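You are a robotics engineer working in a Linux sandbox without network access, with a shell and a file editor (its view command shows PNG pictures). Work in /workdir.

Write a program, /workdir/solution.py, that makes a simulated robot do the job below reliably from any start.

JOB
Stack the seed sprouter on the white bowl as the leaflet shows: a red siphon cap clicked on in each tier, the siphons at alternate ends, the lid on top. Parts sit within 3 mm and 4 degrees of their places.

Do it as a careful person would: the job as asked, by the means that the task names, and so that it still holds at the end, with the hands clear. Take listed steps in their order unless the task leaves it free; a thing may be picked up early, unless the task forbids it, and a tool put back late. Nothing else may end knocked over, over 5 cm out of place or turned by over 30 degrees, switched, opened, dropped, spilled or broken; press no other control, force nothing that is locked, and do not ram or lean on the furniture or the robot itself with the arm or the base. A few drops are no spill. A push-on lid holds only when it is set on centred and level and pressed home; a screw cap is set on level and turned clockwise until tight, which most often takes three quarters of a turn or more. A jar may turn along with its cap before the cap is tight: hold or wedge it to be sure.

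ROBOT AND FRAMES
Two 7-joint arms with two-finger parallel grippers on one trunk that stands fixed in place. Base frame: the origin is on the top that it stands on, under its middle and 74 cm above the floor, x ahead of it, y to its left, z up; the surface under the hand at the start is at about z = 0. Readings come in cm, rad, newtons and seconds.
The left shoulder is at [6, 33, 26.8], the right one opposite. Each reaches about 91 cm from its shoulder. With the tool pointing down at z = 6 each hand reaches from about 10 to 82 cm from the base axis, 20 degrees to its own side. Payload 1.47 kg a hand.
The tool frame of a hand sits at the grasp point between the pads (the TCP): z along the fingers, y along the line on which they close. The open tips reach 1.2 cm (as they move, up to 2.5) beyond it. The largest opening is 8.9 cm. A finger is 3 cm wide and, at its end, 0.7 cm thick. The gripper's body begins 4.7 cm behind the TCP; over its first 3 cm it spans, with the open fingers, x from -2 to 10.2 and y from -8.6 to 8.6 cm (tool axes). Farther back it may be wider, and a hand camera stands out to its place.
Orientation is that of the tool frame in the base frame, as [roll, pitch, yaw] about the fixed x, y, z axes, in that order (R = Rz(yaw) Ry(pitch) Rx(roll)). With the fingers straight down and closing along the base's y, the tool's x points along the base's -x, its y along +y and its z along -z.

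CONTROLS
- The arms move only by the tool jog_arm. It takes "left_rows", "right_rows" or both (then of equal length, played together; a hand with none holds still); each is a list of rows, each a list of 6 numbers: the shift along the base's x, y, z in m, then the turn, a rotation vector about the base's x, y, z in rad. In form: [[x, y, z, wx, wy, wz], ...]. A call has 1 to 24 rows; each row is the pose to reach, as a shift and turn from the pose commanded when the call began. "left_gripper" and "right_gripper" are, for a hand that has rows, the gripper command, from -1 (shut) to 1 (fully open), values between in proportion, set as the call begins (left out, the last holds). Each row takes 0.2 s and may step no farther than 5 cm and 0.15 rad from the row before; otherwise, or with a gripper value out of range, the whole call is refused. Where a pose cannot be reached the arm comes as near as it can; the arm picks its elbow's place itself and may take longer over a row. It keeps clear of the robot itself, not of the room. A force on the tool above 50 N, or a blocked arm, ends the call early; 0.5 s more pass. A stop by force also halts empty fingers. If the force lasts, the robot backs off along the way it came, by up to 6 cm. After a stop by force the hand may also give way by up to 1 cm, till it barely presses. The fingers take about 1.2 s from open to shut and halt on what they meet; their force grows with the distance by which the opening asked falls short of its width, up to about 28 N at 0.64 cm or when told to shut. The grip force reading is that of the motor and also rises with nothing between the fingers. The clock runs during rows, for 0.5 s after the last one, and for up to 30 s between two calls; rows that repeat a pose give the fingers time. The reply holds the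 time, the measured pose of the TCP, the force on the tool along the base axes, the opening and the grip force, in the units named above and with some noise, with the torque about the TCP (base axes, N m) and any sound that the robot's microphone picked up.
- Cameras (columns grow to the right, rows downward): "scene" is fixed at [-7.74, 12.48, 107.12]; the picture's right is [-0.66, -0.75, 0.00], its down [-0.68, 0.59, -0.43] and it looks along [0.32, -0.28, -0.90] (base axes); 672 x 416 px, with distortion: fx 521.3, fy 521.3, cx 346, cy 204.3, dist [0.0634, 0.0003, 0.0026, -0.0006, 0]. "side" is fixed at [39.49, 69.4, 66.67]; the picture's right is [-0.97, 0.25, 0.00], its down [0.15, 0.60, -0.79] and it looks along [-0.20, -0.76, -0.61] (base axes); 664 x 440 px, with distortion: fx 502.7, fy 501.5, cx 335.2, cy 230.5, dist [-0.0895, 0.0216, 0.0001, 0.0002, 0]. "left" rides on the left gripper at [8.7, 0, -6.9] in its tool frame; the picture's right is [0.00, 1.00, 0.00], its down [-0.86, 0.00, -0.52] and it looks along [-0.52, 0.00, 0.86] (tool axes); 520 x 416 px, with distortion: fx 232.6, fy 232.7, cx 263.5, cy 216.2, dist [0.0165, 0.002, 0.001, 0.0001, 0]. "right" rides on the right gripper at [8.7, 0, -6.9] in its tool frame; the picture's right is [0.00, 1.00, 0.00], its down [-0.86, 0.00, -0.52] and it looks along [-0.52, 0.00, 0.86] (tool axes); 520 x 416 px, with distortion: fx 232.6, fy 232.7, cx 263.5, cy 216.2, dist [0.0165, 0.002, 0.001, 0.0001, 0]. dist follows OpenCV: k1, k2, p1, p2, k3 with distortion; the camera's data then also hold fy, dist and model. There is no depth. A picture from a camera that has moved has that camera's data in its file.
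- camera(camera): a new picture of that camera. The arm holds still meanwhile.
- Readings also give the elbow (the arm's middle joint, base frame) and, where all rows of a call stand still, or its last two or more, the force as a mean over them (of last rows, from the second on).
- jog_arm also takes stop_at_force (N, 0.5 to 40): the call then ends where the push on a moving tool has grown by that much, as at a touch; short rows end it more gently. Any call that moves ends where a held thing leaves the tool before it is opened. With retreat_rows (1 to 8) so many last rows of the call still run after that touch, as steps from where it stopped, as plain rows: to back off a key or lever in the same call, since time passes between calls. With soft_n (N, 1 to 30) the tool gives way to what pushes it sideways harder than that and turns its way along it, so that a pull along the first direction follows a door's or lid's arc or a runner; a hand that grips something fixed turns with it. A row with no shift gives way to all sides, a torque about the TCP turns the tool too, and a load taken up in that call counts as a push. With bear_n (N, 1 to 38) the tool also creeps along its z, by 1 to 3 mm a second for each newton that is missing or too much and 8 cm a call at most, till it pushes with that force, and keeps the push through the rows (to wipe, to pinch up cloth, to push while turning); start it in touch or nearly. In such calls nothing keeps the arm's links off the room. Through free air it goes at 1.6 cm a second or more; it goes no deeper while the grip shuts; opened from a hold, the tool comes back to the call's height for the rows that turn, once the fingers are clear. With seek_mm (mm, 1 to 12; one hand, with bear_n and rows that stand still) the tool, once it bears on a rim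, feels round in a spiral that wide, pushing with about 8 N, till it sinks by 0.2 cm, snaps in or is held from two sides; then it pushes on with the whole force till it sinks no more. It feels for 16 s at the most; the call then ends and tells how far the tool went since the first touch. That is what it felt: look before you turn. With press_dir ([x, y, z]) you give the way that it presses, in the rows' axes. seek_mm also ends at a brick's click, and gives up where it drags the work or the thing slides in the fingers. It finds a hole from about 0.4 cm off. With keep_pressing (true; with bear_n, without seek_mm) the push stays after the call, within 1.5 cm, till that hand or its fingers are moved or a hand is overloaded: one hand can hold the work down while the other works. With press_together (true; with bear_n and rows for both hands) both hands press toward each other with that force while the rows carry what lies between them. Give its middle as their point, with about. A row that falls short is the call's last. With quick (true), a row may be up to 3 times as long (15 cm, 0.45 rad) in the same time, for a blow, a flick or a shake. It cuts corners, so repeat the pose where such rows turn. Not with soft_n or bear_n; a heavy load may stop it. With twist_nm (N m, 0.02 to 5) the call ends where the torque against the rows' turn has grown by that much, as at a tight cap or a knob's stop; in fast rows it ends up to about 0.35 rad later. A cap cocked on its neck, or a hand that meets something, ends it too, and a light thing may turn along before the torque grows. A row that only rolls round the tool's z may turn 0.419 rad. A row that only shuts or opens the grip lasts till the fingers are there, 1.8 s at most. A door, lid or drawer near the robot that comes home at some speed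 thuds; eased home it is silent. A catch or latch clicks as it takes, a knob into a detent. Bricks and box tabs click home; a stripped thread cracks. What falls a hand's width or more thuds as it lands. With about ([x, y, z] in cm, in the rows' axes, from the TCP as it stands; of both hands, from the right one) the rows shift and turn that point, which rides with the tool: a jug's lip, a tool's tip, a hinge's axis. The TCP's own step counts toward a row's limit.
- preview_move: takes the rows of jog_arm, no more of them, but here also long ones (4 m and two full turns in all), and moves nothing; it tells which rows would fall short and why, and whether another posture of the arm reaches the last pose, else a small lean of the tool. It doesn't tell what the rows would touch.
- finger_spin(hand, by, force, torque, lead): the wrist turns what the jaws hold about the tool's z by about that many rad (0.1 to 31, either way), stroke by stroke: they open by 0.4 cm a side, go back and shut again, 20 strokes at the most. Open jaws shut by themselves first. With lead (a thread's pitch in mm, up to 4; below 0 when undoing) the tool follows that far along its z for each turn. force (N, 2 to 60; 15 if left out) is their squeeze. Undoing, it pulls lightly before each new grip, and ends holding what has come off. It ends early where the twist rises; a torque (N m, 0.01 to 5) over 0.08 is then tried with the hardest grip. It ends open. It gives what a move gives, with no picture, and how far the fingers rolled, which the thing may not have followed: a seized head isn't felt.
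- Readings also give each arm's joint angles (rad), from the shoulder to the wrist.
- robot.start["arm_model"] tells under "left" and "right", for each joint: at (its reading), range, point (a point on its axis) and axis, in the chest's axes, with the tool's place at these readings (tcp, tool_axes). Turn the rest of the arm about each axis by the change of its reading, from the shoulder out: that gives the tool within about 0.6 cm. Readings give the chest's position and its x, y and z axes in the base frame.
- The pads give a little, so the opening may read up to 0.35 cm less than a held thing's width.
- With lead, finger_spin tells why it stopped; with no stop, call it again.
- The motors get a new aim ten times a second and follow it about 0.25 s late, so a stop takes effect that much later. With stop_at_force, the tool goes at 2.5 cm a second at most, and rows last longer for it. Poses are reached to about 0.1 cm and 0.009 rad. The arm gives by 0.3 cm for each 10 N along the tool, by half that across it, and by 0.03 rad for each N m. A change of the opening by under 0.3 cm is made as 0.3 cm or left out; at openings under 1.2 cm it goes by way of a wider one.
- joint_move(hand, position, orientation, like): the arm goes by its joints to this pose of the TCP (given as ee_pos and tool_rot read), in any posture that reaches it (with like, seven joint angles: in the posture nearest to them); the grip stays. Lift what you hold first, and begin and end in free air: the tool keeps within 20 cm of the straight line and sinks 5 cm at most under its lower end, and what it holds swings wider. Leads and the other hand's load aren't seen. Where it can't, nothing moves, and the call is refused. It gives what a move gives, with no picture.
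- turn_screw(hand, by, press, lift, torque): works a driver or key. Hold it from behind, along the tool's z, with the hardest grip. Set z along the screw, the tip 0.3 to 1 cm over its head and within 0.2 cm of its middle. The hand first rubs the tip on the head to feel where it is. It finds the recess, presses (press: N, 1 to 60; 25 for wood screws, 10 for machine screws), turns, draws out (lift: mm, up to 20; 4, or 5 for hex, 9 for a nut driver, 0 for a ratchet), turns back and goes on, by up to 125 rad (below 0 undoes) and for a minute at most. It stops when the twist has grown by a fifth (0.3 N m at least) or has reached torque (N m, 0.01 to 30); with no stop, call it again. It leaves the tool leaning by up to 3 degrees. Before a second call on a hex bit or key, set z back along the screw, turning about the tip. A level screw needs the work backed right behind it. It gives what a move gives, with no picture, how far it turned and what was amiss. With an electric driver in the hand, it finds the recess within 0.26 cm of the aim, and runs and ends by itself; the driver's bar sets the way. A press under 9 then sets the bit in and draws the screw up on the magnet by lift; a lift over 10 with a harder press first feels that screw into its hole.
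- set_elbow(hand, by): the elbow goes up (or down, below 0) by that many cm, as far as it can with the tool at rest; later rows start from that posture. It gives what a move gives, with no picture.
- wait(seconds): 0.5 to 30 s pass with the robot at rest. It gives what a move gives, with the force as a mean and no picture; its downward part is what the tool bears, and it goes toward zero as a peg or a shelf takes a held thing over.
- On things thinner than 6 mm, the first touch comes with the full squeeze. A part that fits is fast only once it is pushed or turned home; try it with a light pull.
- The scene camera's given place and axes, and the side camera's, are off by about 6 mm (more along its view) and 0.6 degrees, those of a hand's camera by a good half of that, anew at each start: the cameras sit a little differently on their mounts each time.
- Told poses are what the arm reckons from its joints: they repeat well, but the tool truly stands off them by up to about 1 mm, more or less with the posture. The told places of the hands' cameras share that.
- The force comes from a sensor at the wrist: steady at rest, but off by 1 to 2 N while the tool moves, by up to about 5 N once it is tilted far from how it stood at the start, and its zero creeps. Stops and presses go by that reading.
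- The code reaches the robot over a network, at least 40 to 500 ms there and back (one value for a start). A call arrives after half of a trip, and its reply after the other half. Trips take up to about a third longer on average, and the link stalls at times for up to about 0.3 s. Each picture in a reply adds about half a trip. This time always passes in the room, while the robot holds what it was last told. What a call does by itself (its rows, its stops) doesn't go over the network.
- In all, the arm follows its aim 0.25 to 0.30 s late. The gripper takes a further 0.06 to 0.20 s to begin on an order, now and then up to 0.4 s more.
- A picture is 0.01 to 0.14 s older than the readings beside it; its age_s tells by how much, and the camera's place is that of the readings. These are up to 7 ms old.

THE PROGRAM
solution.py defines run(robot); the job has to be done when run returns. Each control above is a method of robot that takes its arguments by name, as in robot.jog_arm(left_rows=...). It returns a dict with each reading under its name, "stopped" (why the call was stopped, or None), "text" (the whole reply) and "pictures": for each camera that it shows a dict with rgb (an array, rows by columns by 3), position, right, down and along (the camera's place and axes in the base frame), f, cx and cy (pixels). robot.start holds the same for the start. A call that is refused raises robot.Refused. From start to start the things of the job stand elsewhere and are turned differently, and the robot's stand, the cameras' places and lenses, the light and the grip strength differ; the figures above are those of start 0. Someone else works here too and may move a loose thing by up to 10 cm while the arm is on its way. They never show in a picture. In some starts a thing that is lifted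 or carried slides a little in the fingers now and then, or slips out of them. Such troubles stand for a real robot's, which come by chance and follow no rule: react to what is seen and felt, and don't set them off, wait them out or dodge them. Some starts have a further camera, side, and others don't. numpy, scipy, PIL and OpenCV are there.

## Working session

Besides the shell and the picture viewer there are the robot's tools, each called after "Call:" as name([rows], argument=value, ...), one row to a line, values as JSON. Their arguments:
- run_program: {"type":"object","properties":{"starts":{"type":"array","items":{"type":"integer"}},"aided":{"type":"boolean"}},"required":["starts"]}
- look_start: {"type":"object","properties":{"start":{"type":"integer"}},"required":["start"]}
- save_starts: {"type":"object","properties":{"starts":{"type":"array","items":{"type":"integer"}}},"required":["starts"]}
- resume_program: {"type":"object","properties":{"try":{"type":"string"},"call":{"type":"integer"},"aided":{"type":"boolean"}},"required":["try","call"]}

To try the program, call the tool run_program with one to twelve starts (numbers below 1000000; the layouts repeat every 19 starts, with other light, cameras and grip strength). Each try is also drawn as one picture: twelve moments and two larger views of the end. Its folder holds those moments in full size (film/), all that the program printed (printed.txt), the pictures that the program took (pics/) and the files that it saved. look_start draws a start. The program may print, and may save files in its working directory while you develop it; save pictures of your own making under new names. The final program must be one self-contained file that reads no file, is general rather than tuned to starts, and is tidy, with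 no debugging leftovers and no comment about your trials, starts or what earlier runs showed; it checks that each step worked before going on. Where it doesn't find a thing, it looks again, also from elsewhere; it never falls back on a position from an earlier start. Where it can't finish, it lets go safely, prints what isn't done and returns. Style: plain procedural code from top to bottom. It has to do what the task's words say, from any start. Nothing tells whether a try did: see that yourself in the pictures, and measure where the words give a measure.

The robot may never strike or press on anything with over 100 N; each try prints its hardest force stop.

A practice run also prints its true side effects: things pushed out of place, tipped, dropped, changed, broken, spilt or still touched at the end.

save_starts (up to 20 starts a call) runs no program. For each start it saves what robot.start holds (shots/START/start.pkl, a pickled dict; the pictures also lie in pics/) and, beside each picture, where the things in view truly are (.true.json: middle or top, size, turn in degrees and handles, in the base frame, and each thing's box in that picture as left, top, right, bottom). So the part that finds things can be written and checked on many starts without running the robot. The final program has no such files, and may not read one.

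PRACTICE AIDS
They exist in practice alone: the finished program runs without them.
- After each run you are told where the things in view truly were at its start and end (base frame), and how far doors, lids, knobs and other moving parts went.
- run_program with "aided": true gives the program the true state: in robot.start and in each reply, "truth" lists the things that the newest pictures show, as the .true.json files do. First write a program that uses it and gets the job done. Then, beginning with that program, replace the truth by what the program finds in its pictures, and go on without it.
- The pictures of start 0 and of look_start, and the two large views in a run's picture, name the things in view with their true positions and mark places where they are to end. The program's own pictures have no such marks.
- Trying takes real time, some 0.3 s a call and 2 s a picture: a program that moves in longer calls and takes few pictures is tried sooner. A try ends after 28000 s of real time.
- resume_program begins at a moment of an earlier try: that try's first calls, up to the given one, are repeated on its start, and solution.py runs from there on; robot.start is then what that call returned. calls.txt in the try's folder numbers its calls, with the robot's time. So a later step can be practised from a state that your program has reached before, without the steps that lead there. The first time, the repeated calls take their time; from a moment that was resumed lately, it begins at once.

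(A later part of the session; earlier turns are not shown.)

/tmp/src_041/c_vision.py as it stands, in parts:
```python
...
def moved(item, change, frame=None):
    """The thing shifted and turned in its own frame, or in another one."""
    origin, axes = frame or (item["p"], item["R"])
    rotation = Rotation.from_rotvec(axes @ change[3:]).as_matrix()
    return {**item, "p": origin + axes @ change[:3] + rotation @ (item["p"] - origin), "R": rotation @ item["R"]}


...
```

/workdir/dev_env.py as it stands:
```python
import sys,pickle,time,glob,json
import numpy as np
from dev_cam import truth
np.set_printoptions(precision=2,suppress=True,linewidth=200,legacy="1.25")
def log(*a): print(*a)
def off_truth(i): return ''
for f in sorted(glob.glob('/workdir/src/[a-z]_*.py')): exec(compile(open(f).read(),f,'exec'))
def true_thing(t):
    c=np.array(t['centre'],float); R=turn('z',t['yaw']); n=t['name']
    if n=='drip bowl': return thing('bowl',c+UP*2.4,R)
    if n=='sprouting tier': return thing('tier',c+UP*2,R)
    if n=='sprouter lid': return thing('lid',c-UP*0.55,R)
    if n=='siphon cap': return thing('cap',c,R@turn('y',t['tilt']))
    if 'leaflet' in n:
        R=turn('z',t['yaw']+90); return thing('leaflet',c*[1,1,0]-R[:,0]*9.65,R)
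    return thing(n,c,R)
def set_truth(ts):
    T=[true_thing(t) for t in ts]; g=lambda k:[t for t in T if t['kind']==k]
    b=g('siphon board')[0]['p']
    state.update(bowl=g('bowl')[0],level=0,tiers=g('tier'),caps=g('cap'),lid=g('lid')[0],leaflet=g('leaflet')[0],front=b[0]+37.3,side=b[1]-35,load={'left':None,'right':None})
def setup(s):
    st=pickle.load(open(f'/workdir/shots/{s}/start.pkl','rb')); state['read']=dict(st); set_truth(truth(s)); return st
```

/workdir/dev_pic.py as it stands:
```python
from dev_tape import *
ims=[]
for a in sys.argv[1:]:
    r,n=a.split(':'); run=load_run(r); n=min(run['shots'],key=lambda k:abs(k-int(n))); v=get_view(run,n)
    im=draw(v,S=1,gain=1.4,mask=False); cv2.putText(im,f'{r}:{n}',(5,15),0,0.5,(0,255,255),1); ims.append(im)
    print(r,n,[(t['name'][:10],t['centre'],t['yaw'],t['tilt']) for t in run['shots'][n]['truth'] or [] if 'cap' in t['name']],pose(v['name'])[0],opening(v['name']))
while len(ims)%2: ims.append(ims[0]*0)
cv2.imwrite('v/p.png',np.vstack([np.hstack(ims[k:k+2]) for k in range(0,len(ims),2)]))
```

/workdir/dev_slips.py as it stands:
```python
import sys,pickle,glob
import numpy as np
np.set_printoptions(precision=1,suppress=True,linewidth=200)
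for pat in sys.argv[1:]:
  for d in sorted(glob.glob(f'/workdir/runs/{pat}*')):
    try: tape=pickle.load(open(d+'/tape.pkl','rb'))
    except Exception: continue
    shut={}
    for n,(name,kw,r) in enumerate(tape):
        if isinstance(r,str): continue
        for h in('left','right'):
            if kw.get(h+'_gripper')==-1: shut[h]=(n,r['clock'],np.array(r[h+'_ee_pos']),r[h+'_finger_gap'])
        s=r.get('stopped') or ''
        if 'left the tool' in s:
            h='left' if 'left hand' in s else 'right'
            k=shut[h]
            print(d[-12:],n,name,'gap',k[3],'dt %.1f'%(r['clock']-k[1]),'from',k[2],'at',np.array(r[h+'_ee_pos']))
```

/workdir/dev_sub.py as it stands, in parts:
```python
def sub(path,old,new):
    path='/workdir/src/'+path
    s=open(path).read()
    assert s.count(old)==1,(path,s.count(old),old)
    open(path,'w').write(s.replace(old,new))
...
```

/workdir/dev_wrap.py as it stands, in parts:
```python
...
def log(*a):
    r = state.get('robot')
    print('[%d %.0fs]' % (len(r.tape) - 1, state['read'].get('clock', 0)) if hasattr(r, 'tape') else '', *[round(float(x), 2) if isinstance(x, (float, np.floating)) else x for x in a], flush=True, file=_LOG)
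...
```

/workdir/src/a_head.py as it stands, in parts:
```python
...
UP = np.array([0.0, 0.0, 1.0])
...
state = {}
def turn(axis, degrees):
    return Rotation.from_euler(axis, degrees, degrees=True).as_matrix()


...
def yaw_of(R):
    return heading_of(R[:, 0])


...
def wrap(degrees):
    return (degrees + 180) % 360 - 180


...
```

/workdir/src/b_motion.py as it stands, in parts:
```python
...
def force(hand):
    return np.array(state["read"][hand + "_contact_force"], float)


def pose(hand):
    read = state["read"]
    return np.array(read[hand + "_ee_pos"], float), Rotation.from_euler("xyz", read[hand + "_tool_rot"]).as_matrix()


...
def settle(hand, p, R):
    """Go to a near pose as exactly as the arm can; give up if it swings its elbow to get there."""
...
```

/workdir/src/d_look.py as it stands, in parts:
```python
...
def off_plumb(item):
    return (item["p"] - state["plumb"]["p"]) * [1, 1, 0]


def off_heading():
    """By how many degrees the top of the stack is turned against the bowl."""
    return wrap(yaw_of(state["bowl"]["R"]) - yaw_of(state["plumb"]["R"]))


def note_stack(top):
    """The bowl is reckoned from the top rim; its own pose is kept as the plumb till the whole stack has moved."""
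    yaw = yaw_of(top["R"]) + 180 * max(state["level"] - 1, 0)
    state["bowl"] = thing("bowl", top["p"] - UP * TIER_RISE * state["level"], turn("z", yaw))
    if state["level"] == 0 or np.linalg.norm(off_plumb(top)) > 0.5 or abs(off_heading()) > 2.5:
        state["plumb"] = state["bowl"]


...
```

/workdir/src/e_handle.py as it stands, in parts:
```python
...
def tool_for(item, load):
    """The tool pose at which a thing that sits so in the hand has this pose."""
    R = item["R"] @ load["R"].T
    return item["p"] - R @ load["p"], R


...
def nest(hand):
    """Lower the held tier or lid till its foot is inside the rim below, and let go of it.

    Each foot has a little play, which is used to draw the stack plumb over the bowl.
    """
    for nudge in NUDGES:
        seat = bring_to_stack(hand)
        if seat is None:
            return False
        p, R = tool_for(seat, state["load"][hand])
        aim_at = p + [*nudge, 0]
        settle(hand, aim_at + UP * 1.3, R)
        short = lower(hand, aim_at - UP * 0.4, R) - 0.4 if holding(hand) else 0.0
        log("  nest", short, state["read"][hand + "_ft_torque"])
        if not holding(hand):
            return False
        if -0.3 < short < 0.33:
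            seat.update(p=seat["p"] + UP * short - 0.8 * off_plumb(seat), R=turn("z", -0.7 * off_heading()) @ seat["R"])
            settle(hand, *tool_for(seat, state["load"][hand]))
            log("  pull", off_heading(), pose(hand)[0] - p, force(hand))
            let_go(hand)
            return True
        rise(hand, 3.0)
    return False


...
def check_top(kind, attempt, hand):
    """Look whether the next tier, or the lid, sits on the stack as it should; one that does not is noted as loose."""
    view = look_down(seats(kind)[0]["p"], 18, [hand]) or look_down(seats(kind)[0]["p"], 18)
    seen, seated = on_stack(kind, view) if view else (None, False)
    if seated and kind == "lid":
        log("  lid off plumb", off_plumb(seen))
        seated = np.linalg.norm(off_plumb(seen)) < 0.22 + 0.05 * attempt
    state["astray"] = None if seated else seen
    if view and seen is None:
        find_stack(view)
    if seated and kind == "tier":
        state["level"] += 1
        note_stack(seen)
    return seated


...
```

View /workdir/v/p.png

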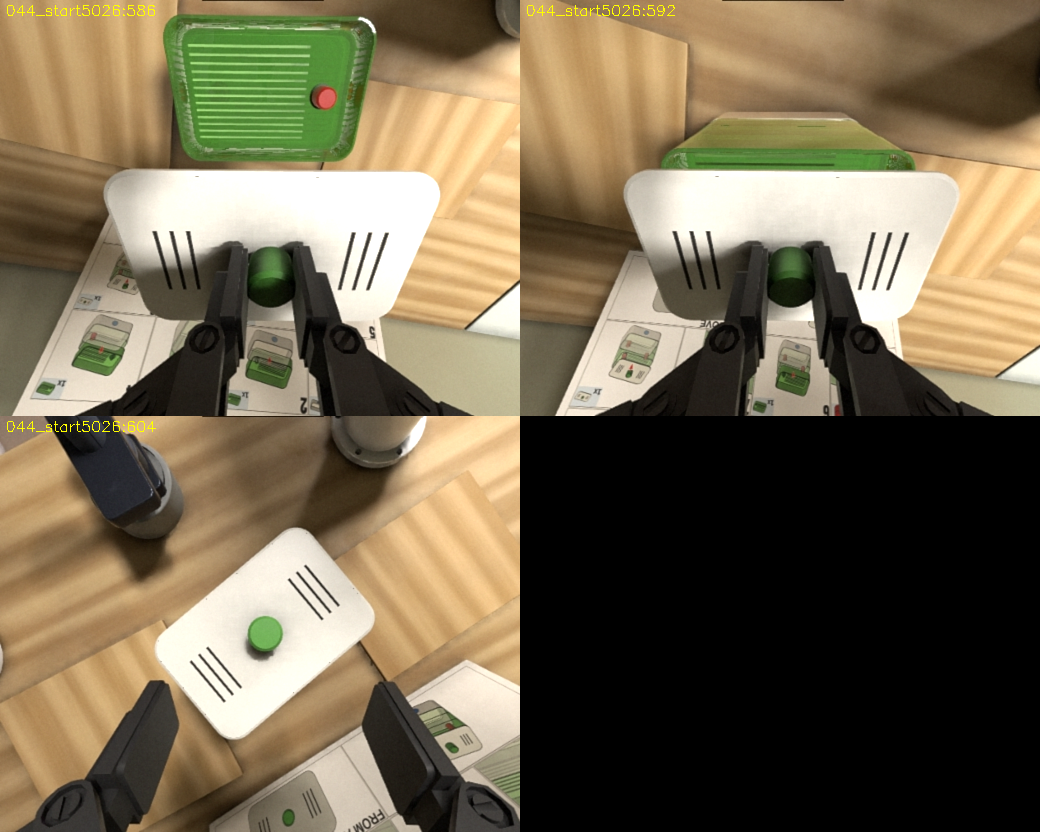

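```bash
cd /workdir; cat > /tmp/e.py <<'E'
from dev_sub import sub
sub('d_look.py','''def off_heading():
    """By how many degrees the top of the stack is turned against the bowl."""
    return wrap(yaw_of(state["bowl"]["R"]) - yaw_of(state["plumb"]["R"]))
''','''def off_heading(item):
    """By how many degrees a tier or the lid is out of line with the bowl."""
    return wrap(2 * (yaw_of(item["R"]) - yaw_of(state["plumb"]["R"]))) / 2
''')
sub('d_look.py','''    if state["level"] == 0 or np.linalg.norm(off_plumb(top)) > 0.5 or abs(off_heading()) > 2.5:
''','''    if state["level"] == 0 or np.linalg.norm(off_plumb(top)) > 0.5 or abs(off_heading(top)) > 0.8 + state["level"]:
''')
sub('e_handle.py','''            seat.update(p=seat["p"] + UP * short - 0.8 * off_plumb(seat), R=turn("z", -0.7 * off_heading()) @ seat["R"])
            settle(hand, *tool_for(seat, state["load"][hand]))
            log("  pull", off_heading(), pose(hand)[0] - p, force(hand))
''','''            drawn = moved(seat, np.r_[UP * short - 0.8 * off_plumb(seat), UP * np.radians(-0.7 * off_heading(seat))])
            settle(hand, *tool_for(drawn, state["load"][hand]))
            log("  pull", off_heading(seat), pose(hand)[0] - p, force(hand))
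''')
sub('e_handle.py','''        log("  lid off plumb", off_plumb(seen))
        seated = np.linalg.norm(off_plumb(seen)) < 0.22 + 0.05 * attempt''','''        log("  lid off plumb", off_plumb(seen), off_heading(seen))
        seated = np.linalg.norm(off_plumb(seen)) < 0.22 + 0.05 * attempt and abs(off_heading(seen)) < 2 + 0.4 * attempt''')
E
PYTHONPATH=. python /tmp/e.py; cat src/c_vision.py
```

```text
# ---------------------------------------------------------------- pictures

def placed(item, points):
    return points @ item["R"].T + item["p"]


def moved(item, change, frame=None):
    """The thing shifted and turned in its own frame, or in another one."""
    origin, axes = frame or (item["p"], item["R"])
    rotation = Rotation.from_rotvec(axes @ change[3:]).as_matrix()
    return {**item, "p": origin + axes @ change[:3] + rotation @ (item["p"] - origin), "R": rotation @ item["R"]}


def held(hand):
    """What a hand holds, in the base frame."""
    p, R = pose(hand)
    load = state["load"][hand]
    return thing(load["kind"], p + R @ load["p"], R @ load["R"])


def in_tool(p, R, item):
    return thing(item["kind"], (item["p"] - p) @ R, R.T @ item["R"])


def corners(kind):
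    """Points whose hull is the thing; for all but a cap, the first ring of them is the rim."""
    if kind == "cap":
        angles = np.linspace(0, 2 * np.pi, 32, endpoint=False)
        rings = ((CAP_RADIUS, -CAP_HALF), (CAP_RADIUS, CAP_HALF - 0.12), (CAP_RADIUS - 0.12, CAP_HALF))
        return np.vstack([np.c_[r * np.cos(angles), r * np.sin(angles), np.full(32, z)] for r, z in rings])
    if kind == "leaflet":
        side = ((-1, 0), (LEAFLET_DEPTH, 0), (LEAFLET_SLOPE + 2, LEAFLET_HEIGHT), (LEAFLET_SLOPE - 0.5, LEAFLET_HEIGHT))
        return np.array([(x, s * (LEAFLET_HALF + 1), z) for x, z in side for s in (-1, 1)])
    rings = ((0, 0), (0, FOOT - DEPTH[kind]), (WALL, -DEPTH[kind]))
    return np.vstack([np.c_[outline(inset), np.full(len(outline()), z)] for inset, z in rings])


def in_camera(view, points):
    camera = moved(view["told"], state["mount"][view["name"]])
    return (points - camera["p"]) @ camera["R"]


def eye(view):
    return moved(view["told"], state["mount"][view["name"]])["p"]


def project(view, points):
    v = in_camera(view, points)
    x, y = np.clip(np.moveaxis(v[..., :2] / np.maximum(v[..., 2:], 0.05), -1, 0), -30, 30)
    k1, k2, p1, p2, k3 = view["dist"]
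    r2 = np.minimum(x * x + y * y, 2.5)
    gain = 1 + r2 * (k1 + r2 * (k2 + r2 * k3))
    bent = [x * gain + 2 * p1 * x * y + p2 * (r2 + 2 * x * x), y * gain + p1 * (r2 + 2 * y * y) + 2 * p2 * x * y]
    return np.stack(bent, -1) * view["focal"] + view["centre"]


def ray(view, pixel):
    K = np.array([[view["focal"][0], 0, view["centre"][0]], [0, view["focal"][1], view["centre"][1]], [0, 0, 1]])
    flat = cv2.undistortPoints(np.array([[pixel]], float), K, view["dist"])[0, 0]
    return unit(moved(view["told"], state["mount"][view["name"]])["R"] @ np.r_[flat, 1])


def sample(image, pixels):
    return map_coordinates(image, [pixels[..., 1], pixels[..., 0]], order=1, output=np.float32)


def cover(view, mask, points):
    """Blank out what lies behind the hull of these points."""
    ahead = points[in_camera(view, points)[:, 2] > 0.5]
    if len(ahead) >= 3:
        cv2.fillConvexPoly(mask, cv2.convexHull(project(view, ahead).round().astype(np.int32)), 0)


def past_hand(view, hand):
    """1 where the camera's own hand is not in the way."""
    mask = np.zeros(view["shape"], np.float32)
    mask[3:-3, 3:-3] = 1
    p, R = pose(hand)
    inner, tip = opening(hand) / 2, tip_reach(opening(hand))
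    finger = ((-0.05, tip + 0.12), (0.8, tip + 0.12), (1.55, tip - 2), (1.7, tip - 4), (-0.05, -4.7))
    link = ((1.9, tip - 4.0), (4.6 - inner / 4, -4.7), (0, -4.7))
    for part in (finger, link):
        for side in (-1, 1):
            cover(view, mask, np.array([(x, side * (inner + y), z) for x in (-1.6, 1.6) for y, z in part]) @ R.T + p)
    cover(view, mask, np.array([(x, y, z) for x in (-3.0, 3.2) for y in (-6, 6) for z in (-4.55, -7)]) @ R.T + p)
    return mask


def past_robot(view, hand):
    """1 where no part of the robot is in the way."""
    mask = view["near"].copy()
    star = unit(np.array([v for v in np.ndindex(3, 3, 3) if v != (1, 1, 1)]) - 1.0)
    balls = list(zip(POST_BALLS[:, :3], POST_BALLS[:, 3]))
    for arm in HANDS:
        centres, radii, _, links = robot_balls(arm, joints(arm), opening(arm))
        balls += [(c, r + 0.5) for c, r, link in zip(centres[0], radii, links) if arm != hand or link <= 2]
    for centre, radius in balls:
        cover(view, mask, np.maximum(centre + radius * star, [-np.inf, -np.inf, 0.0]))
    return mask


def take_picture(name):
    """A picture with maps of how green, white and red it is when set against the table's wood."""
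    call("wait", seconds=0.5)
    return read_picture(name, call("camera", camera=name)["pictures"][name])


def read_picture(name, shot):
    p, R = pose(name)
    told = thing("camera", p + R @ CAMERA_PLACE, R @ np.c_[[0, 1, 0], CAMERA_DOWN, CAMERA_ALONG])
    view = {"name": name, "told": told, "shape": shot["rgb"].shape[:2],
            "focal": np.array([shot["f"], shot.get("fy", shot["f"])]), "centre": np.array([shot["cx"], shot["cy"]]),
            "dist": np.array(shot.get("dist", np.zeros(5)), float)}
    view["near"] = past_hand(view, name)
    view["free"] = past_robot(view, name)
    rgb = cv2.GaussianBlur(np.asarray(shot["rgb"], np.float32), (0, 0), 0.7)
    if name not in state["wood"]:
        pixels = project(view, ground_grid(10, 60, -45, 50, 1.0, 0.0))
        colours = np.stack([sample(rgb[..., k], pixels) for k in range(3)], -1)[sample(view["free"], pixels) > 0.5]
        colours = (colours + 1) / (colours[:, :1] + 1)
        warm = colours[(colours[:, 1] < 0.97) & (colours[:, 1] > 0.55)]
        state["wood"][name] = np.median(warm[warm[:, 2] <= np.percentile(warm[:, 2], 75)], axis=0)
    r, g, b = np.moveaxis(rgb / state["wood"][name], -1, 0)
    plain = 0.68 * r + 0.32 * b
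    view["bright"] = r
    view["blue"] = np.log((b + 6) / (r + 6))
    view["amount"] = {"green": g - plain, "white": b - r, "red": (r - g) / np.sqrt(r + g + 20)}
    green = np.clip((np.log((g + 6) / (plain + 6)) - 0.08) / 0.2, 0, 1)
    view["share"] = {"green": green, "white": np.clip((view["blue"] - 0.06) / 0.2, 0, 1) * (1 - green),
                     "red": np.clip((np.log((r + 6) / (g + 6)) - 0.1) / 0.4, 0, 1)}
    return view


def hide(view, items):
    """The same picture with these things blanked out."""
    mask = view["free"].copy()
    for item in items:
        if item is not None:
            cover(view, mask, placed(item, corners(item["kind"]) * 1.04))
    return {**view, "free": mask}


def ground_grid(x0, x1, y0, y1, cell, z):
    y, x = np.meshgrid(np.arange(y0, y1, cell), np.arange(x0, x1, cell))
    return np.stack([x, y, np.full(x.shape, z)], -1)


def from_above(views, colour, grid):
    """How much of a colour the points of a grid show (0.5 where no picture has them), and which are seen."""
    total, weight = np.zeros((2,) + grid.shape[:-1], np.float32)
    for view in views:
        pixels = project(view, grid)
        steep = np.abs(unit(grid - eye(view))[..., 2]) ** 12 * (sample(view["free"], pixels) > 0.99)
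        total += steep * sample(view["share"][colour], pixels)
        weight += steep
    return np.where(weight > 0, total / (weight + 1e-20), 0.5).astype(np.float32), weight > 0


# ---------------------------------------------------------------- fitting outlines

def hull_points(view, item, local):
    """Points of a thing evenly along the outline that these corners make in a picture, and the outline's normals."""
    v = in_camera(view, placed(item, local))
    flat = v[:, :2] / np.maximum(v[:, 2:], 0.5)
    a = cv2.convexHull(flat.astype(np.float32), returnPoints=False)[:, 0]
    b = np.roll(a, -1)
    length = np.linalg.norm(flat[b] - flat[a], axis=1)
    ends = np.cumsum(length)
    along = np.linspace(0, ends[-1], 48 if item["kind"] == "cap" else 180, endpoint=False)
    k = np.searchsorted(ends, along, side="right")
    share = ((ends[k] - along) / length[k] / v[a[k], 2])[:, None]
    share /= share + ((along - ends[k] + length[k]) / length[k] / v[b[k], 2])[:, None]
    return local[b[k]] + share * (local[a[k]] - local[b[k]]), unit(flat[b[k]] - flat[a[k]])[:, ::-1] * [1, -1]


def contour(view, item, rim_only):
    """Where a thing's colour ends in a picture; a tier's glossy wall shows no green at a grazing angle."""
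    local = corners(item["kind"])
    if item["kind"] == "cap":
        points, normals = hull_points(view, item, local)
        use = (points[:, 2] < 0.1 - CAP_HALF) | (not rim_only)
        return points[use], normals[use]
    rim, low = hull_points(view, item, local[:len(outline())]), hull_points(view, item, local)
    points, normals = np.vstack([rim[0], low[0]]), np.vstack([rim[1], low[1]])
    outward = unit(np.sign(points) * np.maximum(np.abs(points) - [HALF_LENGTH - CORNER, HALF_WIDTH - CORNER, 9], 0))
    facing = (unit((eye(view) - item["p"]) @ item["R"] - points) * outward).sum(1)
    grazing, plain = (0.17, 0.32) if item["kind"] == "tier" else (0.0, -0.1)
    use = np.where(np.arange(len(points)) < len(rim[0]), facing < grazing,
                   (facing > plain) & (points[:, 2] < -1e-6) & (not rim_only))
    return points[use], normals[use]


def edge_points(view, item, reach, rim_only):
    """Where a thing's outline runs in a picture: its own points, their pixels and normals, and how many were sought."""
    points, normals = contour(view, item, rim_only)
    pixels = project(view, placed(item, points))
    use = (sample(view["free"], pixels + 3 * normals) > 0.99) & (sample(view["free"], pixels - 3 * normals) > 0.99)
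    points, pixels, normals = points[use], pixels[use], normals[use]
    steps = np.arange(-reach - 4, reach + 4.1, 0.25)
    across = pixels[:, None] + steps[:, None] * normals[:, None]
    colour = COLOUR[item["kind"]]
    share = sample(view["share"][colour], across)
    profile = share if reach > 2 else sample(view["amount"][colour], across)
    fall = -gaussian_filter1d(profile, 3, axis=1, order=1)
    fall *= (sample(view["free"], across) > 0.99) * (1 - 0.4 * (steps / reach) ** 2 * (reach > 2))
    best = fall[:, 16:-16].argmax(1) + 16
    rows = np.arange(len(best))
    before, peak, after = fall[rows, best - 1], fall[rows, best], fall[rows, best + 1]
    offset = steps[best] + 0.125 * np.clip((after - before) / np.maximum(2 * peak - before - after, 1e-6), -1, 1)
    good = (share[rows, best - 8] - share[rows, best + 12] > 0.25) & (peak >= np.maximum(before, after))
    return points[good], (pixels + offset[:, None] * normals)[good], normals[good], len(points)


def edge_errors(view, item, edges):
    points, pixels, normals, _ = edges
    return ((project(view, placed(item, points)) - pixels) * normals).sum(1)


def softened(errors, scale):
    """Errors far over the scale count less and less."""
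    return np.sign(errors) * scale * np.sqrt(np.log1p((errors / scale) ** 2))


def fit(views, item, doubt, reaches=(12, 6, 3, 2, 2), rim_only=False, frame=None):
    """Lay a thing's outline on the pictures' edges; doubt tells how far each of its six freedoms may be off.

    The result also holds the share of the outline that was found, and how well that fixes its place.
    """
    doubt = np.array(doubt, float)
    blur = BLUR * (2.4 if item["kind"] == "cap" else 1)
    change = np.zeros(7)        # the seventh is how far blur and shade shift all edges outward

    def errors(x):
        now = moved(item, x[:6] * doubt, frame)
        return np.concatenate([edge_errors(view, now, e) + blur * x[6] for view, e in zip(views, edges)])

    for reach in reaches:
        edges = [edge_points(view, moved(item, change[:6] * doubt, frame), reach, rim_only) for view in views]
        solution = least_squares(lambda x: np.r_[softened(errors(x), max(0.6, reach / 3)), x], change, max_nfev=25)
        change = solution.x
    left = np.abs(errors(change))
    J = solution.jac[:-7, :6][left < 1]
    spread = np.sqrt(np.diag(np.linalg.inv(J.T @ J + np.eye(6)))) * doubt
    sought = max(sum(e[3] for e in edges), 8 if item["kind"] == "cap" else 20)
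    return {**moved(item, change[:6] * doubt, frame), "found": (left < 1).sum() / sought, "edges": edges,
            "error": np.minimum(np.r_[left, np.abs(change)], 2).mean(), "spread": np.linalg.norm(spread[:3])}


def best_change(view, item, changes, frame, rim_only):
    """Of these changes, the one that best lays a thing's outline on the edge of its colour."""
    points, normals = contour(view, item, rim_only)
    pixels = project(view, np.array([placed(moved(item, change, frame), points) for change in changes]))
    share, score = view["share"][COLOUR[item["kind"]]], 0.0
    for width in (2, 4) if item["kind"] == "cap" else (3, 8):
        inner, outer = pixels - width * normals, pixels + width * normals
        seen = sample(view["free"], inner) * sample(view["free"], outer)
        score += (sample(share, inner) - sample(share, outer)) * seen
    return changes[score.sum(1).argmax()]


def fit_mount(hand, bowl, sightings):
    """Correct a hand camera's told place from the bowl's rim in several pictures.

    Gives the bowl as it then stands, and whether all the pictures agree.
    """
    bowl = thing("bowl", [*bowl["p"][:2], BOWL_HEIGHT], turn("z", yaw_of(bowl["R"])))

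    def errors(x):
        state["mount"][hand] = x[:6] * MOUNT_DOUBT
        now = moved(bowl, x[7:13] * STANDING["bowl"])
        return [edge_errors(view, {**now, "p": now["p"] + ARM_DOUBT * off}, edges) + BLUR * x[6]
                for (view, edges), off in zip(sightings, x[13:].reshape(-1, 3))]

    x = np.zeros(13 + 3 * len(sightings))
    for scale in (8.0, 0.8):
        x = least_squares(lambda x: np.r_[softened(np.concatenate(errors(x)), scale), x], x, max_nfev=30).x
    left = np.array([np.median(np.abs(e)) for e in errors(x)])
    log("   mount", hand, state["mount"][hand][:3], np.degrees(state["mount"][hand][3:]), "bias", BLUR * x[6], left, moved(bowl, x[7:13] * STANDING["bowl"])["p"], "arm", np.abs(x[13:]).max() * ARM_DOUBT)
    return moved(bowl, x[7:13] * STANDING["bowl"]), left.max() < 0.7 and np.abs(x[13:]).max() < 6


# ---------------------------------------------------------------- finding things

def find_trays(views, kind, height, box, count):
    """The best places for a bowl, tier or lid within a box (x0, x1, y0, y1), each with its score."""
    cell, level = 0.4, height - (1.5 if kind == "tier" else 0)
    grid = ground_grid(box[0] - 10, box[1] + 10, box[2] - 10, box[3] + 10, cell, level)
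    image = from_above(views, COLOUR[kind], grid)[0]
    stamp = ground_grid(-10.4, 10.5, -10.4, 10.5, cell, 0.0)
    if kind == "tier":
        glare = from_above(views, "white", grid)[0]
        bonus = np.minimum(cv2.blur(image, (25, 25)) - 0.5, 0)
        image = np.maximum(image, np.minimum(image + glare, 0.7))
    else:
        green, seen = from_above(views, "green", grid + UP * (1.0 if kind == "lid" else -2.0))
        knob = np.minimum(cv2.dilate(cv2.blur(green * seen, (3, 3)), np.ones((7, 7))), 0.8)
        bonus = 0.6 * (knob - 0.8 if kind == "lid" else -knob)
    yaws = np.arange(0, 180, 6)
    scores = []
    for yaw in yaws:
        d = across_outline(stamp @ turn("z", yaw))
        inner, outer = (d < -0.2) & (d > -2.5), (d > 0.2) & (d < 1.6)
        kernel = (inner / inner.sum() - 0.8 * outer / outer.sum()).astype(np.float32)
        scores.append(cv2.filter2D(image, -1, kernel) + bonus)
    scores = np.array(scores)[:, 25:-25, 25:-25]
    grid = grid[25:-25, 25:-25]
    found = []
    for _ in range(count):
        k, i, j = np.unravel_index(scores.argmax(), scores.shape)
        found.append({**thing(kind, [*grid[i, j, :2], height], turn("z", yaws[k])), "score": scores[k, i, j]})
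        scores[:, across_outline((grid - found[-1]["p"]) @ found[-1]["R"]) < 3.5] = -1
    return found


def find_leaflet(views):
    """The leaflet is a long white sheet whose lower edge stands on the table, facing the robot."""
    grid = ground_grid(25, 80, -60, 70, 0.5, 0.0)
    image = from_above(views, "white", grid)[0]
    stamp = ground_grid(-10, 10.1, -26, 26.1, 0.5, 0.0)
    best = (-np.inf, None)
    for yaw in np.arange(-16, 17, 1.0):
        x, y, _ = np.moveaxis(stamp @ turn("z", yaw), -1, 0)
        inner = (x > 0) & (x < 2) & (np.abs(y) < LEAFLET_HALF)
        outer = (np.abs(x) < 2) & (np.abs(y) < LEAFLET_HALF + 3) & ~inner
        score = cv2.filter2D(image, -1, (inner / inner.sum() - outer / outer.sum()).astype(np.float32))
        if score.max() > best[0]:
            best = (score.max(), thing("leaflet", grid.reshape(-1, 3)[score.argmax()], turn("z", yaw)))
    log("leaflet", best[0], best[1]["p"], yaw_of(best[1]["R"]))
    return best[1] if best[0] > 0.4 else None


def find_table_ends(views):
    """How far the wood runs to the right, where a wall stands, and to the left."""
    grid = ground_grid(12, 42, -90, 90, 1.0, 0.0)
    white, seen = from_above(views, "white", grid)
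    wood = ((white < 0.25) & seen).mean(0) > 0.35
    return grid[0, wood, 1].min() + 1.5, grid[0, wood, 1].max()


def red_spots(view, height):
    """Cap-sized red spots: each with its place at this height, its pixel and its outline."""
    count, labels, stats, centres = cv2.connectedComponentsWithStats(
        ((view["share"]["red"] > 0.7) & (view["free"] > 0)).astype(np.uint8))
    spots = []
    for k in np.flatnonzero(stats[1:count, 4] >= 5) + 1:
        direction = ray(view, centres[k])
        p = eye(view) + direction * (height - eye(view)[2]) / min(direction[2], -0.1)
        area = stats[k, 4] * (in_camera(view, p)[2] / view["focal"][0]) ** 2
        if 0.5 < area < 16 and view["share"]["red"][labels == k].max() > 0.99:
            hull = cv2.convexHull(np.argwhere(labels == k)[:, ::-1].astype(np.float32))[:, 0]
            spots.append({"p": p, "pixel": hull.min(0) / 2 + hull.max(0) / 2, "hull": hull, "area": area})
    return spots


def fit_cap(views, spots):
    """A cap from its spot in each of two or more pictures, with either end taken for the shut one."""
    across = [np.eye(3) - np.outer(d, d) for d in (ray(view, spot["pixel"]) for view, spot in zip(views, spots))]
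    p = np.linalg.solve(sum(across), sum(M @ eye(view) for M, view in zip(across, views)))
    angles = np.linspace(0, 2 * np.pi, 16, endpoint=False)
    ways = np.array([np.cos(angles), np.sin(angles)])

    def misfit(cap):
        gaps = [(project(view, placed(cap, corners("cap"))) @ ways).max(0) - (spot["hull"] @ ways).max(0)
                for view, spot in zip(views, spots)]
        return sum(np.var(gap[:8] + gap[8:]) for gap in gaps)

    caps = []
    for tilts, lean_doubt in (((0,), 0.01), ((90,), 0.01), ((30, 60), 0.3)):
        guesses = [thing("cap", p, turn("z", yaw) @ turn("y", tilt)) for tilt in tilts for yaw in range(0, 360, 12)]
        guess = min(guesses, key=misfit)
        level = (p, turn("z", np.degrees(np.arctan2(-guess["R"][0, 1], guess["R"][1, 1]))))
        cap = fit(views, guess, (1, 1, 1, 0.01, lean_doubt, 0.5), (4, 3, 2, 2), frame=level)
        leaning = 15 < tilt_of(cap["R"]) % 90 < 75
        if leaning or lean_doubt < 0.1:
            caps.append((cap["found"] - cap["error"] / 3 - 0.06 * leaning, cap))
    log("   cap fits", [(round(tilt_of(c["R"])), round(c["found"], 2), round(c["error"], 2)) for _, c in caps])
    cap = max(caps, key=lambda pair: pair[0])[1]
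    tilt, heading = tilt_of(cap["R"]), heading_of(cap["R"][:, 2])
    return {**cap, "R": turn("z", heading) @ turn("y", tilt if 15 < tilt % 90 < 75 else 90 * round(tilt / 90))}


def hole_votes(view, cap):
    """Above 0 where the picture shows that the cap's z points to its shut end, below 0 for the reverse.

    The open end has a hole that is darker than the wall on either side of it.
    """
    sight = unit(eye(view) - cap["p"]) @ cap["R"]
    end, across = np.sign(sight[2]), unit(np.cross(UP, sight) + [1e-3, 0, 0])
    a, b = np.meshgrid([-0.66, 0.66, -0.25, -0.12, 0, 0.12, 0.25], np.linspace(-0.3, 0.3, 7))
    patch = UP * end * CAP_HALF + a[..., None] * across + b[..., None] * np.cross(UP, across)
    pixels = project(view, placed(cap, patch))
    if sample(view["free"], pixels).min() < 0.99 or sample(view["share"]["red"], pixels[:, :2]).mean(0).min() < 0.3:
        return 0.0
    bright = sample(view["bright"], pixels)
    ratio = np.percentile(bright[:, 2:], 20) / bright[:, :2].mean(0).min()
    log("   end", end, "facing", abs(sight[2]), "ratio", ratio) if abs(sight[2]) > 0.33 else None
    return end * np.clip((ratio - 0.87) / 0.12, -1, 1) * np.clip((abs(sight[2]) - 0.33) / 0.22, 0, 1)


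def spigot_votes(view, tier):
    """Above 0 where the spigot is at the tier's +x end: it is round, and the ribs stop short of it."""
    marks = []
    for end in (1, -1):
        patch = ground_grid(4.0, 6.3, -3.2, 3.21, 0.08, -3.5) * [end, 1, 1]
        pixels = project(view, placed(tier, patch))
        if sample(view["free"], pixels).mean() < 0.95:
            return 0.0
        image = np.log(sample(view["bright"], pixels) + 10)
        side, strips = np.abs(patch[0, :, 1]), image.mean(0)
        ribs = np.abs(strips - gaussian_filter1d(strips, 3))[(side > 1.4) & (side < 3)].mean()
        marks.append(np.log((np.abs(image[4:] - image[:-4])[:, side < 1.0].mean() + 1e-3) / (ribs + 1e-3)))
    log("   spigot", marks[0] - marks[1])
    return marks[0] - marks[1]


def dot_votes(view, bowl):
    """Above 0 where the picture shows that the bowl's blue dot is on its -y wall, below 0 for the reverse."""
    angles = np.linspace(0, 2 * np.pi, 12, endpoint=False)
    for side in (-1, 1):
        middle = np.array([0.0, side * HALF_WIDTH, -BOWL_HEIGHT / 2])
        disc = middle + 0.55 * np.c_[np.cos(angles), np.zeros(12), np.sin(angles)]
        pixels = project(view, placed(bowl, np.array([disc, disc + [2.3, 0, 0], disc - [2.3, 0, 0]])))
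        facing = unit(eye(view) - placed(bowl, middle)) @ bowl["R"][:, 1] * side
        if facing > 0.25 and sample(view["free"], pixels).min() > 0.99:
            blue = sample(view["blue"], pixels).mean(1)
            log("   dot side", side, "facing", facing, blue[0] - blue[1:].mean())
            return -side * np.clip((blue[0] - blue[1:].mean() - 0.12) / 0.1, -1, 1)
    return 0.0
```

```bash
cd /workdir; cat > /tmp/e.py <<'E'
from dev_sub import sub
sub('e_handle.py','''            drawn = moved(seat, np.r_[UP * short - 0.8 * off_plumb(seat), UP * np.radians(-0.7 * off_heading(seat))])
            settle(hand, *tool_for(drawn, state["load"][hand]))
''','''            drawn = {"p": seat["p"] + UP * short - 0.8 * off_plumb(seat),
                     "R": turn("z", -0.7 * off_heading(seat)) @ seat["R"]}
            settle(hand, *tool_for(drawn, state["load"][hand]))
''')
sub('e_handle.py','''        seated = np.linalg.norm(off_plumb(seen)) < 0.22 + 0.05 * attempt and abs(off_heading(seen)) < 2 + 0.4 * attempt''','''        seated = max(np.linalg.norm(off_plumb(seen)), abs(off_heading(seen)) / 10) < 0.22 + 0.05 * attempt''')
E
PYTHONPATH=. python /tmp/e.py; python build.py dev; awk 'length>120' src/*.py | grep -v 'log('; python dev_slips.py 02 03 04 | awk '$5<0.7' | cut -c1-110
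```

```text
dev 2092 lines
025_start102 274 jog_arm gap 0.29 dt 2.8 from [33.4 26.1  5.3] at [33.4 26.2 11.1]
025_start106 306 jog_arm gap 0.27 dt 3.3 from [25.6 32.   5.4] at [25.5 32.  11.1]
025_start108 170 jog_arm gap 0.26 dt 2.9 from [42.6 17.2  5.3] at [42.6 17.2 11.2]
025_start108 351 joint_move gap 0.26 dt 4.5 from [41.3 38.9  5.2] at [41.  20.7 15.4]
027_start132 402 joint_move gap 0.29 dt 5.3 from [26.6 33.1  5.3] at [19.3 18.2 20.5]
027_start134 74 jog_arm gap 0.28 dt 3.1 from [37.  -7.9  5.5] at [36.9 -7.9 11.1]
028_start132 220 jog_arm gap 0.29 dt 3.1 from [29.9 28.9  5.3] at [29.8 29.  11.2]
028_start140 68 joint_move gap 0.29 dt 6.5 from [ 37.8 -17.5   5.3] at [31.  -2.2 13. ]
030_start152 67 jog_arm gap 0.28 dt 3.1 from [ 27.9 -22.9   5.3] at [ 28.  -22.9  11.2]
030_start152 417 joint_move gap 0.28 dt 4.0 from [33.7 29.2  5.3] at [33.7 29.2 11.2]
031_start164 262 jog_arm gap 0.27 dt 3.4 from [34.1 29.8  5.3] at [34.1 29.8 11.3]
032_start171 475 joint_move gap 0.29 dt 5.6 from [33.7 29.2  5.3] at [33.6  7.6 16.9]
032_start173 340 joint_move gap 0.27 dt 5.2 from [34.4 23.9  5.3] at [38.8 10.9 16.1]
032_start173 368 joint_move gap 0.27 dt 5.3 from [30.1 23.1  5.3] at [40.1  7.8 18.4]
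033_start183 255 jog_arm gap 0.29 dt 3.4 from [34.2 29.8  5.4] at [34.1 29.8 11.2]
033_start190 602 jog_arm gap 0.3 dt 2.9 from [31.6 19.7  5.4] at [31.6 19.7 11.3]
034_start197 287 jog_arm gap 0.28 dt 3.1 from [33.3 26.1  5.4] at [33.2 26.2 11.2]
035_start204 193 joint_move gap 0.28 dt 5.6 from [31.3 17.8  5.3] at [35.6 10.  14.8]
037_start221 167 joint_move gap 0.3 dt 5.5 from [33.3 21.1  5.3] at [37.9  9.8 15.2]
038_start224 416 joint_move gap 0.29 dt 6.5 from [32.8 39.7  5.3] at [36.8 33.6 13.5]
038_start233 310 joint_move gap 0.29 dt 5.8 from [41.8 35.1  5.3] at [44.2 28.7 13.5]
039_start245 327 joint_move gap 0.28 dt 5.1 from [37.1 41.4  5.3] at [40.3 22.8 16.9]
40_start1007 313 joint_move gap 0.27 dt 4.7 from [33.6 29.2  5.3] at [35.7 18.6 14.4]
44_start5023 287 joint_move gap 0.27 dt 3.9 from [33.3 26.1  5.3] at [33.2 26.1 11.1]
44_start5023 317 jog_arm gap 0.27 dt 3.0 from [34.  25.   5.3] at [34.  25.  11.1]
44_start5024 400 joint_move gap 0.28 dt 6.8 from [30.8 51.6  5.3] at [27.7 16.7 19.4]
44_start5030 330 joint_move gap 0.29 dt 5.1 from [34.5 26.4  5.3] at [31.2 14.  16.5]
44_start5030 361 joint_move gap 0.29 dt 5.4 from [28.2 14.6  5.2] at [18.4  5.3 16.9]
44_start5047 167 jog_arm gap 0.29 dt 3.0 from [33.2 21.1  5.4] at [33.2 21.1 11.2]
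```

```bash
cd /workdir; grep -l "Not done" runs/0[234]*/printed.txt | xargs -n1 dirname; cat dev_tape.py; python dev_pic.py 037_start221:175 037_start221:189 037_start221:192 037_start221:195
```

```text
runs/023_start62
runs/023_start64
runs/024_start64
runs/024_start69
runs/026_start120
runs/026_start123
runs/027_start132
runs/028_start132
runs/028_start142
runs/030_start142
runs/032_start169
runs/033_start190
runs/035_start202
runs/037_start221
runs/041_start5009
from dev_env import *
import re,os
def logname(d): return 'log.txt' if os.path.exists(d+'/log.txt') else 'printed.txt'
def load_run(d):
    d=glob.glob(f'/workdir/runs/{d}*')[0]
    tape=pickle.load(open(d+'/tape.pkl','rb'))
    pngs=[f for f in sorted(glob.glob(d+'/pics/*.png'),key=lambda f:int(os.path.basename(f).split('_')[0])) if not os.path.basename(f).startswith('000_')]
    k=0; shots={}; read={}
    for n,(name,kw,r) in enumerate(tape):
        if isinstance(r,str): continue
        if name!='camera': read={**read,**r}
        else:
            shots[n]=dict(file=pngs[k],cam=kw['camera'],shot=r['pictures'][kw['camera']],read=read,truth=r.get('truth')); k+=1
    mounts={'left':np.zeros(6),'right':np.zeros(6)}
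    for l in open(d+'/'+logname(d if 'd' in dir() else run['dir'])):
        m=re.search(r'mount (\w+) \[(.*?)\] \[(.*?)\]',l)
        if m: mounts[m[1]]=np.r_[[float(x) for x in m[2].split()],np.radians([float(x) for x in m[3].split()])]
    run=dict(dir=d,tape=tape,shots=shots,mounts=mounts,wood={})
    for h in HANDS:
        get_view(run,min(n for n in shots if shots[n]['cam']==h))
    return run
def get_view(run,n):
    s=run['shots'][n]; state.update(read=dict(s['read']),mount=run['mounts'],wood=run['wood'])
    rgb=cv2.imread(s['file'])[...,::-1]
    assert int(rgb.astype(np.int64).sum())==s['shot']['rgb'],(n,s['file'])
    v=read_picture(s['cam'],{**s['shot'],'rgb':rgb}); v['rgb']=rgb; v['truth']=[true_thing(t) for t in s['truth'] or []]
    return v
def draw(v,items=(),edges=None,S=2,gain=1.0,mask=True):
    im=cv2.resize(np.clip(v['rgb'][...,::-1]*gain,0,255).astype(np.uint8),None,fx=S,fy=S,interpolation=cv2.INTER_CUBIC)
    P=lambda px:np.round(((px+0.5)*S-0.5)*16).astype(np.int32)
    if mask:
        cs,_=cv2.findContours(cv2.resize(v['free'],None,fx=S,fy=S,interpolation=cv2.INTER_NEAREST).astype(np.uint8),cv2.RETR_LIST,cv2.CHAIN_APPROX_SIMPLE); cv2.drawContours(im,cs,-1,(255,128,0),1)
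    for it,col in zip(items,[(0,255,255),(255,0,255),(255,255,0),(0,0,255)]*3):
        c=corners(it['kind']); n=32 if it['kind']=='cap' else 28
        for ring in c.reshape(-1,n,3):
            ring=np.vstack([np.linspace(a,b,6) for a,b in zip(ring,np.roll(ring,-1,0))])
            for q in P(project(v,placed(it,ring)))[::2]: cv2.circle(im,tuple(int(x) for x in q),8,col,-1,cv2.LINE_AA,4)
    if edges is not None:
        for q in P(edges[1]): cv2.circle(im,tuple(int(x) for x in q),24,(0,0,255),-1,cv2.LINE_AA,4)
    return im
def near(v,kind,p):
    return min([t for t in v['truth'] if t['kind']==kind],key=lambda t:np.linalg.norm(t['p']-p))
def recal(run):
    txt=open(run['dir']+'/'+logname(d if 'd' in dir() else run['dir'])).read()
    for end,hand in [(int(m[1]),m[2]) for m in re.finditer(r'\[(\d+) \d+s\]\s+mount (\w+)',txt)]:
        sight=[]
        for n in [n for n in sorted(run['shots']) if n<=end and run['shots'][n]['cam']==hand][-6:]:
            v=get_view(run,n); b=[t for t in v['truth'] if t['kind']=='bowl'][0]
            sight.append((v,fit([v],b,(2,2,1,.02,.02,.2),rim_only=True)['edges'][0]))
        fit_mount(hand,b,sight)
    return run
def lines(run,pat):
    return [(int(m[1]),m[0]) for m in re.finditer(r'^\[(\d+) \d+s\]\s+'+pat+'.*$',open(run['dir']+'/'+logname(d if 'd' in dir() else run['dir'])).read(),re.M)]
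037_start221 175 [] [29.23 -1.74 19.23] 8.88
037_start221 189 [] [31.51  8.26 14.34] 8.88
037_start221 192 [] [31.52  8.2  17.36] 8.88
037_start221 195 [] [31.52  8.24 12.36] 8.88
```

View /workdir/v/p.png

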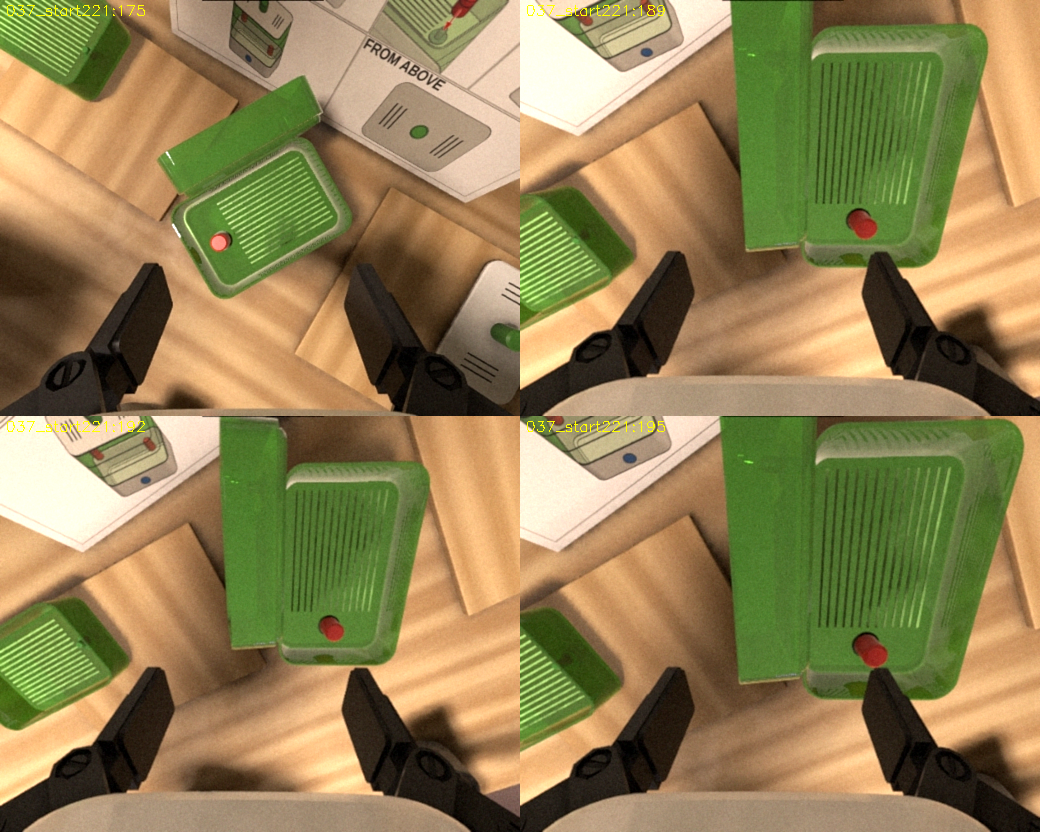

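```bash
cd /workdir; python dev_slips.py 02 03 04 | awk '$5>2.0' | cut -c1-110; for r in 032_start169 033_start190 035_start202; do echo $r; grep "Not done" runs/$r/printed.txt; done; python - <<'E'
from PIL import Image
o=Image.new('RGB',(1280,1200))
for i,r in enumerate(['032_start169','033_start190','035_start202']):
    o.paste(Image.open(f'/workdir/runs/{r}/film.png').crop((0,600,1280,1000)),(0,400*i))
o.resize((960,900)).save('/workdir/v/m.png')
E
```

```text
/023_start60 460 jog_arm gap 2.35 dt 1.6 from [ 37.  -15.4   3.3] at [ 37.  -15.3   4. ]
/023_start60 551 joint_move gap 2.52 dt 9.8 from [ 36.3 -15.    2.9] at [35.8  9.5 13.6]
/024_start68 930 joint_move gap 2.35 dt 5.1 from [ 32.1 -24.8   4.6] at [ 34.3 -16.2  15.5]
025_start100 457 joint_move gap 2.35 dt 4.7 from [ 42.4 -30.6   4.5] at [40.4 -8.4 21.4]
025_start105 482 joint_move gap 2.2 dt 9.9 from [ 11.8 -22.7   3.1] at [30.9 28.7 15.2]
028_start138 499 joint_move gap 2.38 dt 5.2 from [ 42.4 -30.6   4.7] at [ 43.6 -20.8  15.2]
034_start190 499 joint_move gap 2.37 dt 4.8 from [ 36.8 -45.2   4.6] at [ 36.7 -45.1  14.6]
43_start5015 595 jog_arm gap 2.37 dt 3.2 from [ 29.9 -26.1   4.7] at [ 29.8 -26.   10.6]
032_start169
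Not done: the cap of tier 3, the lid.
033_start190
Not done: the cap of tier 3, the lid.
035_start202
Not done: the cap of tier 3, the lid.
```

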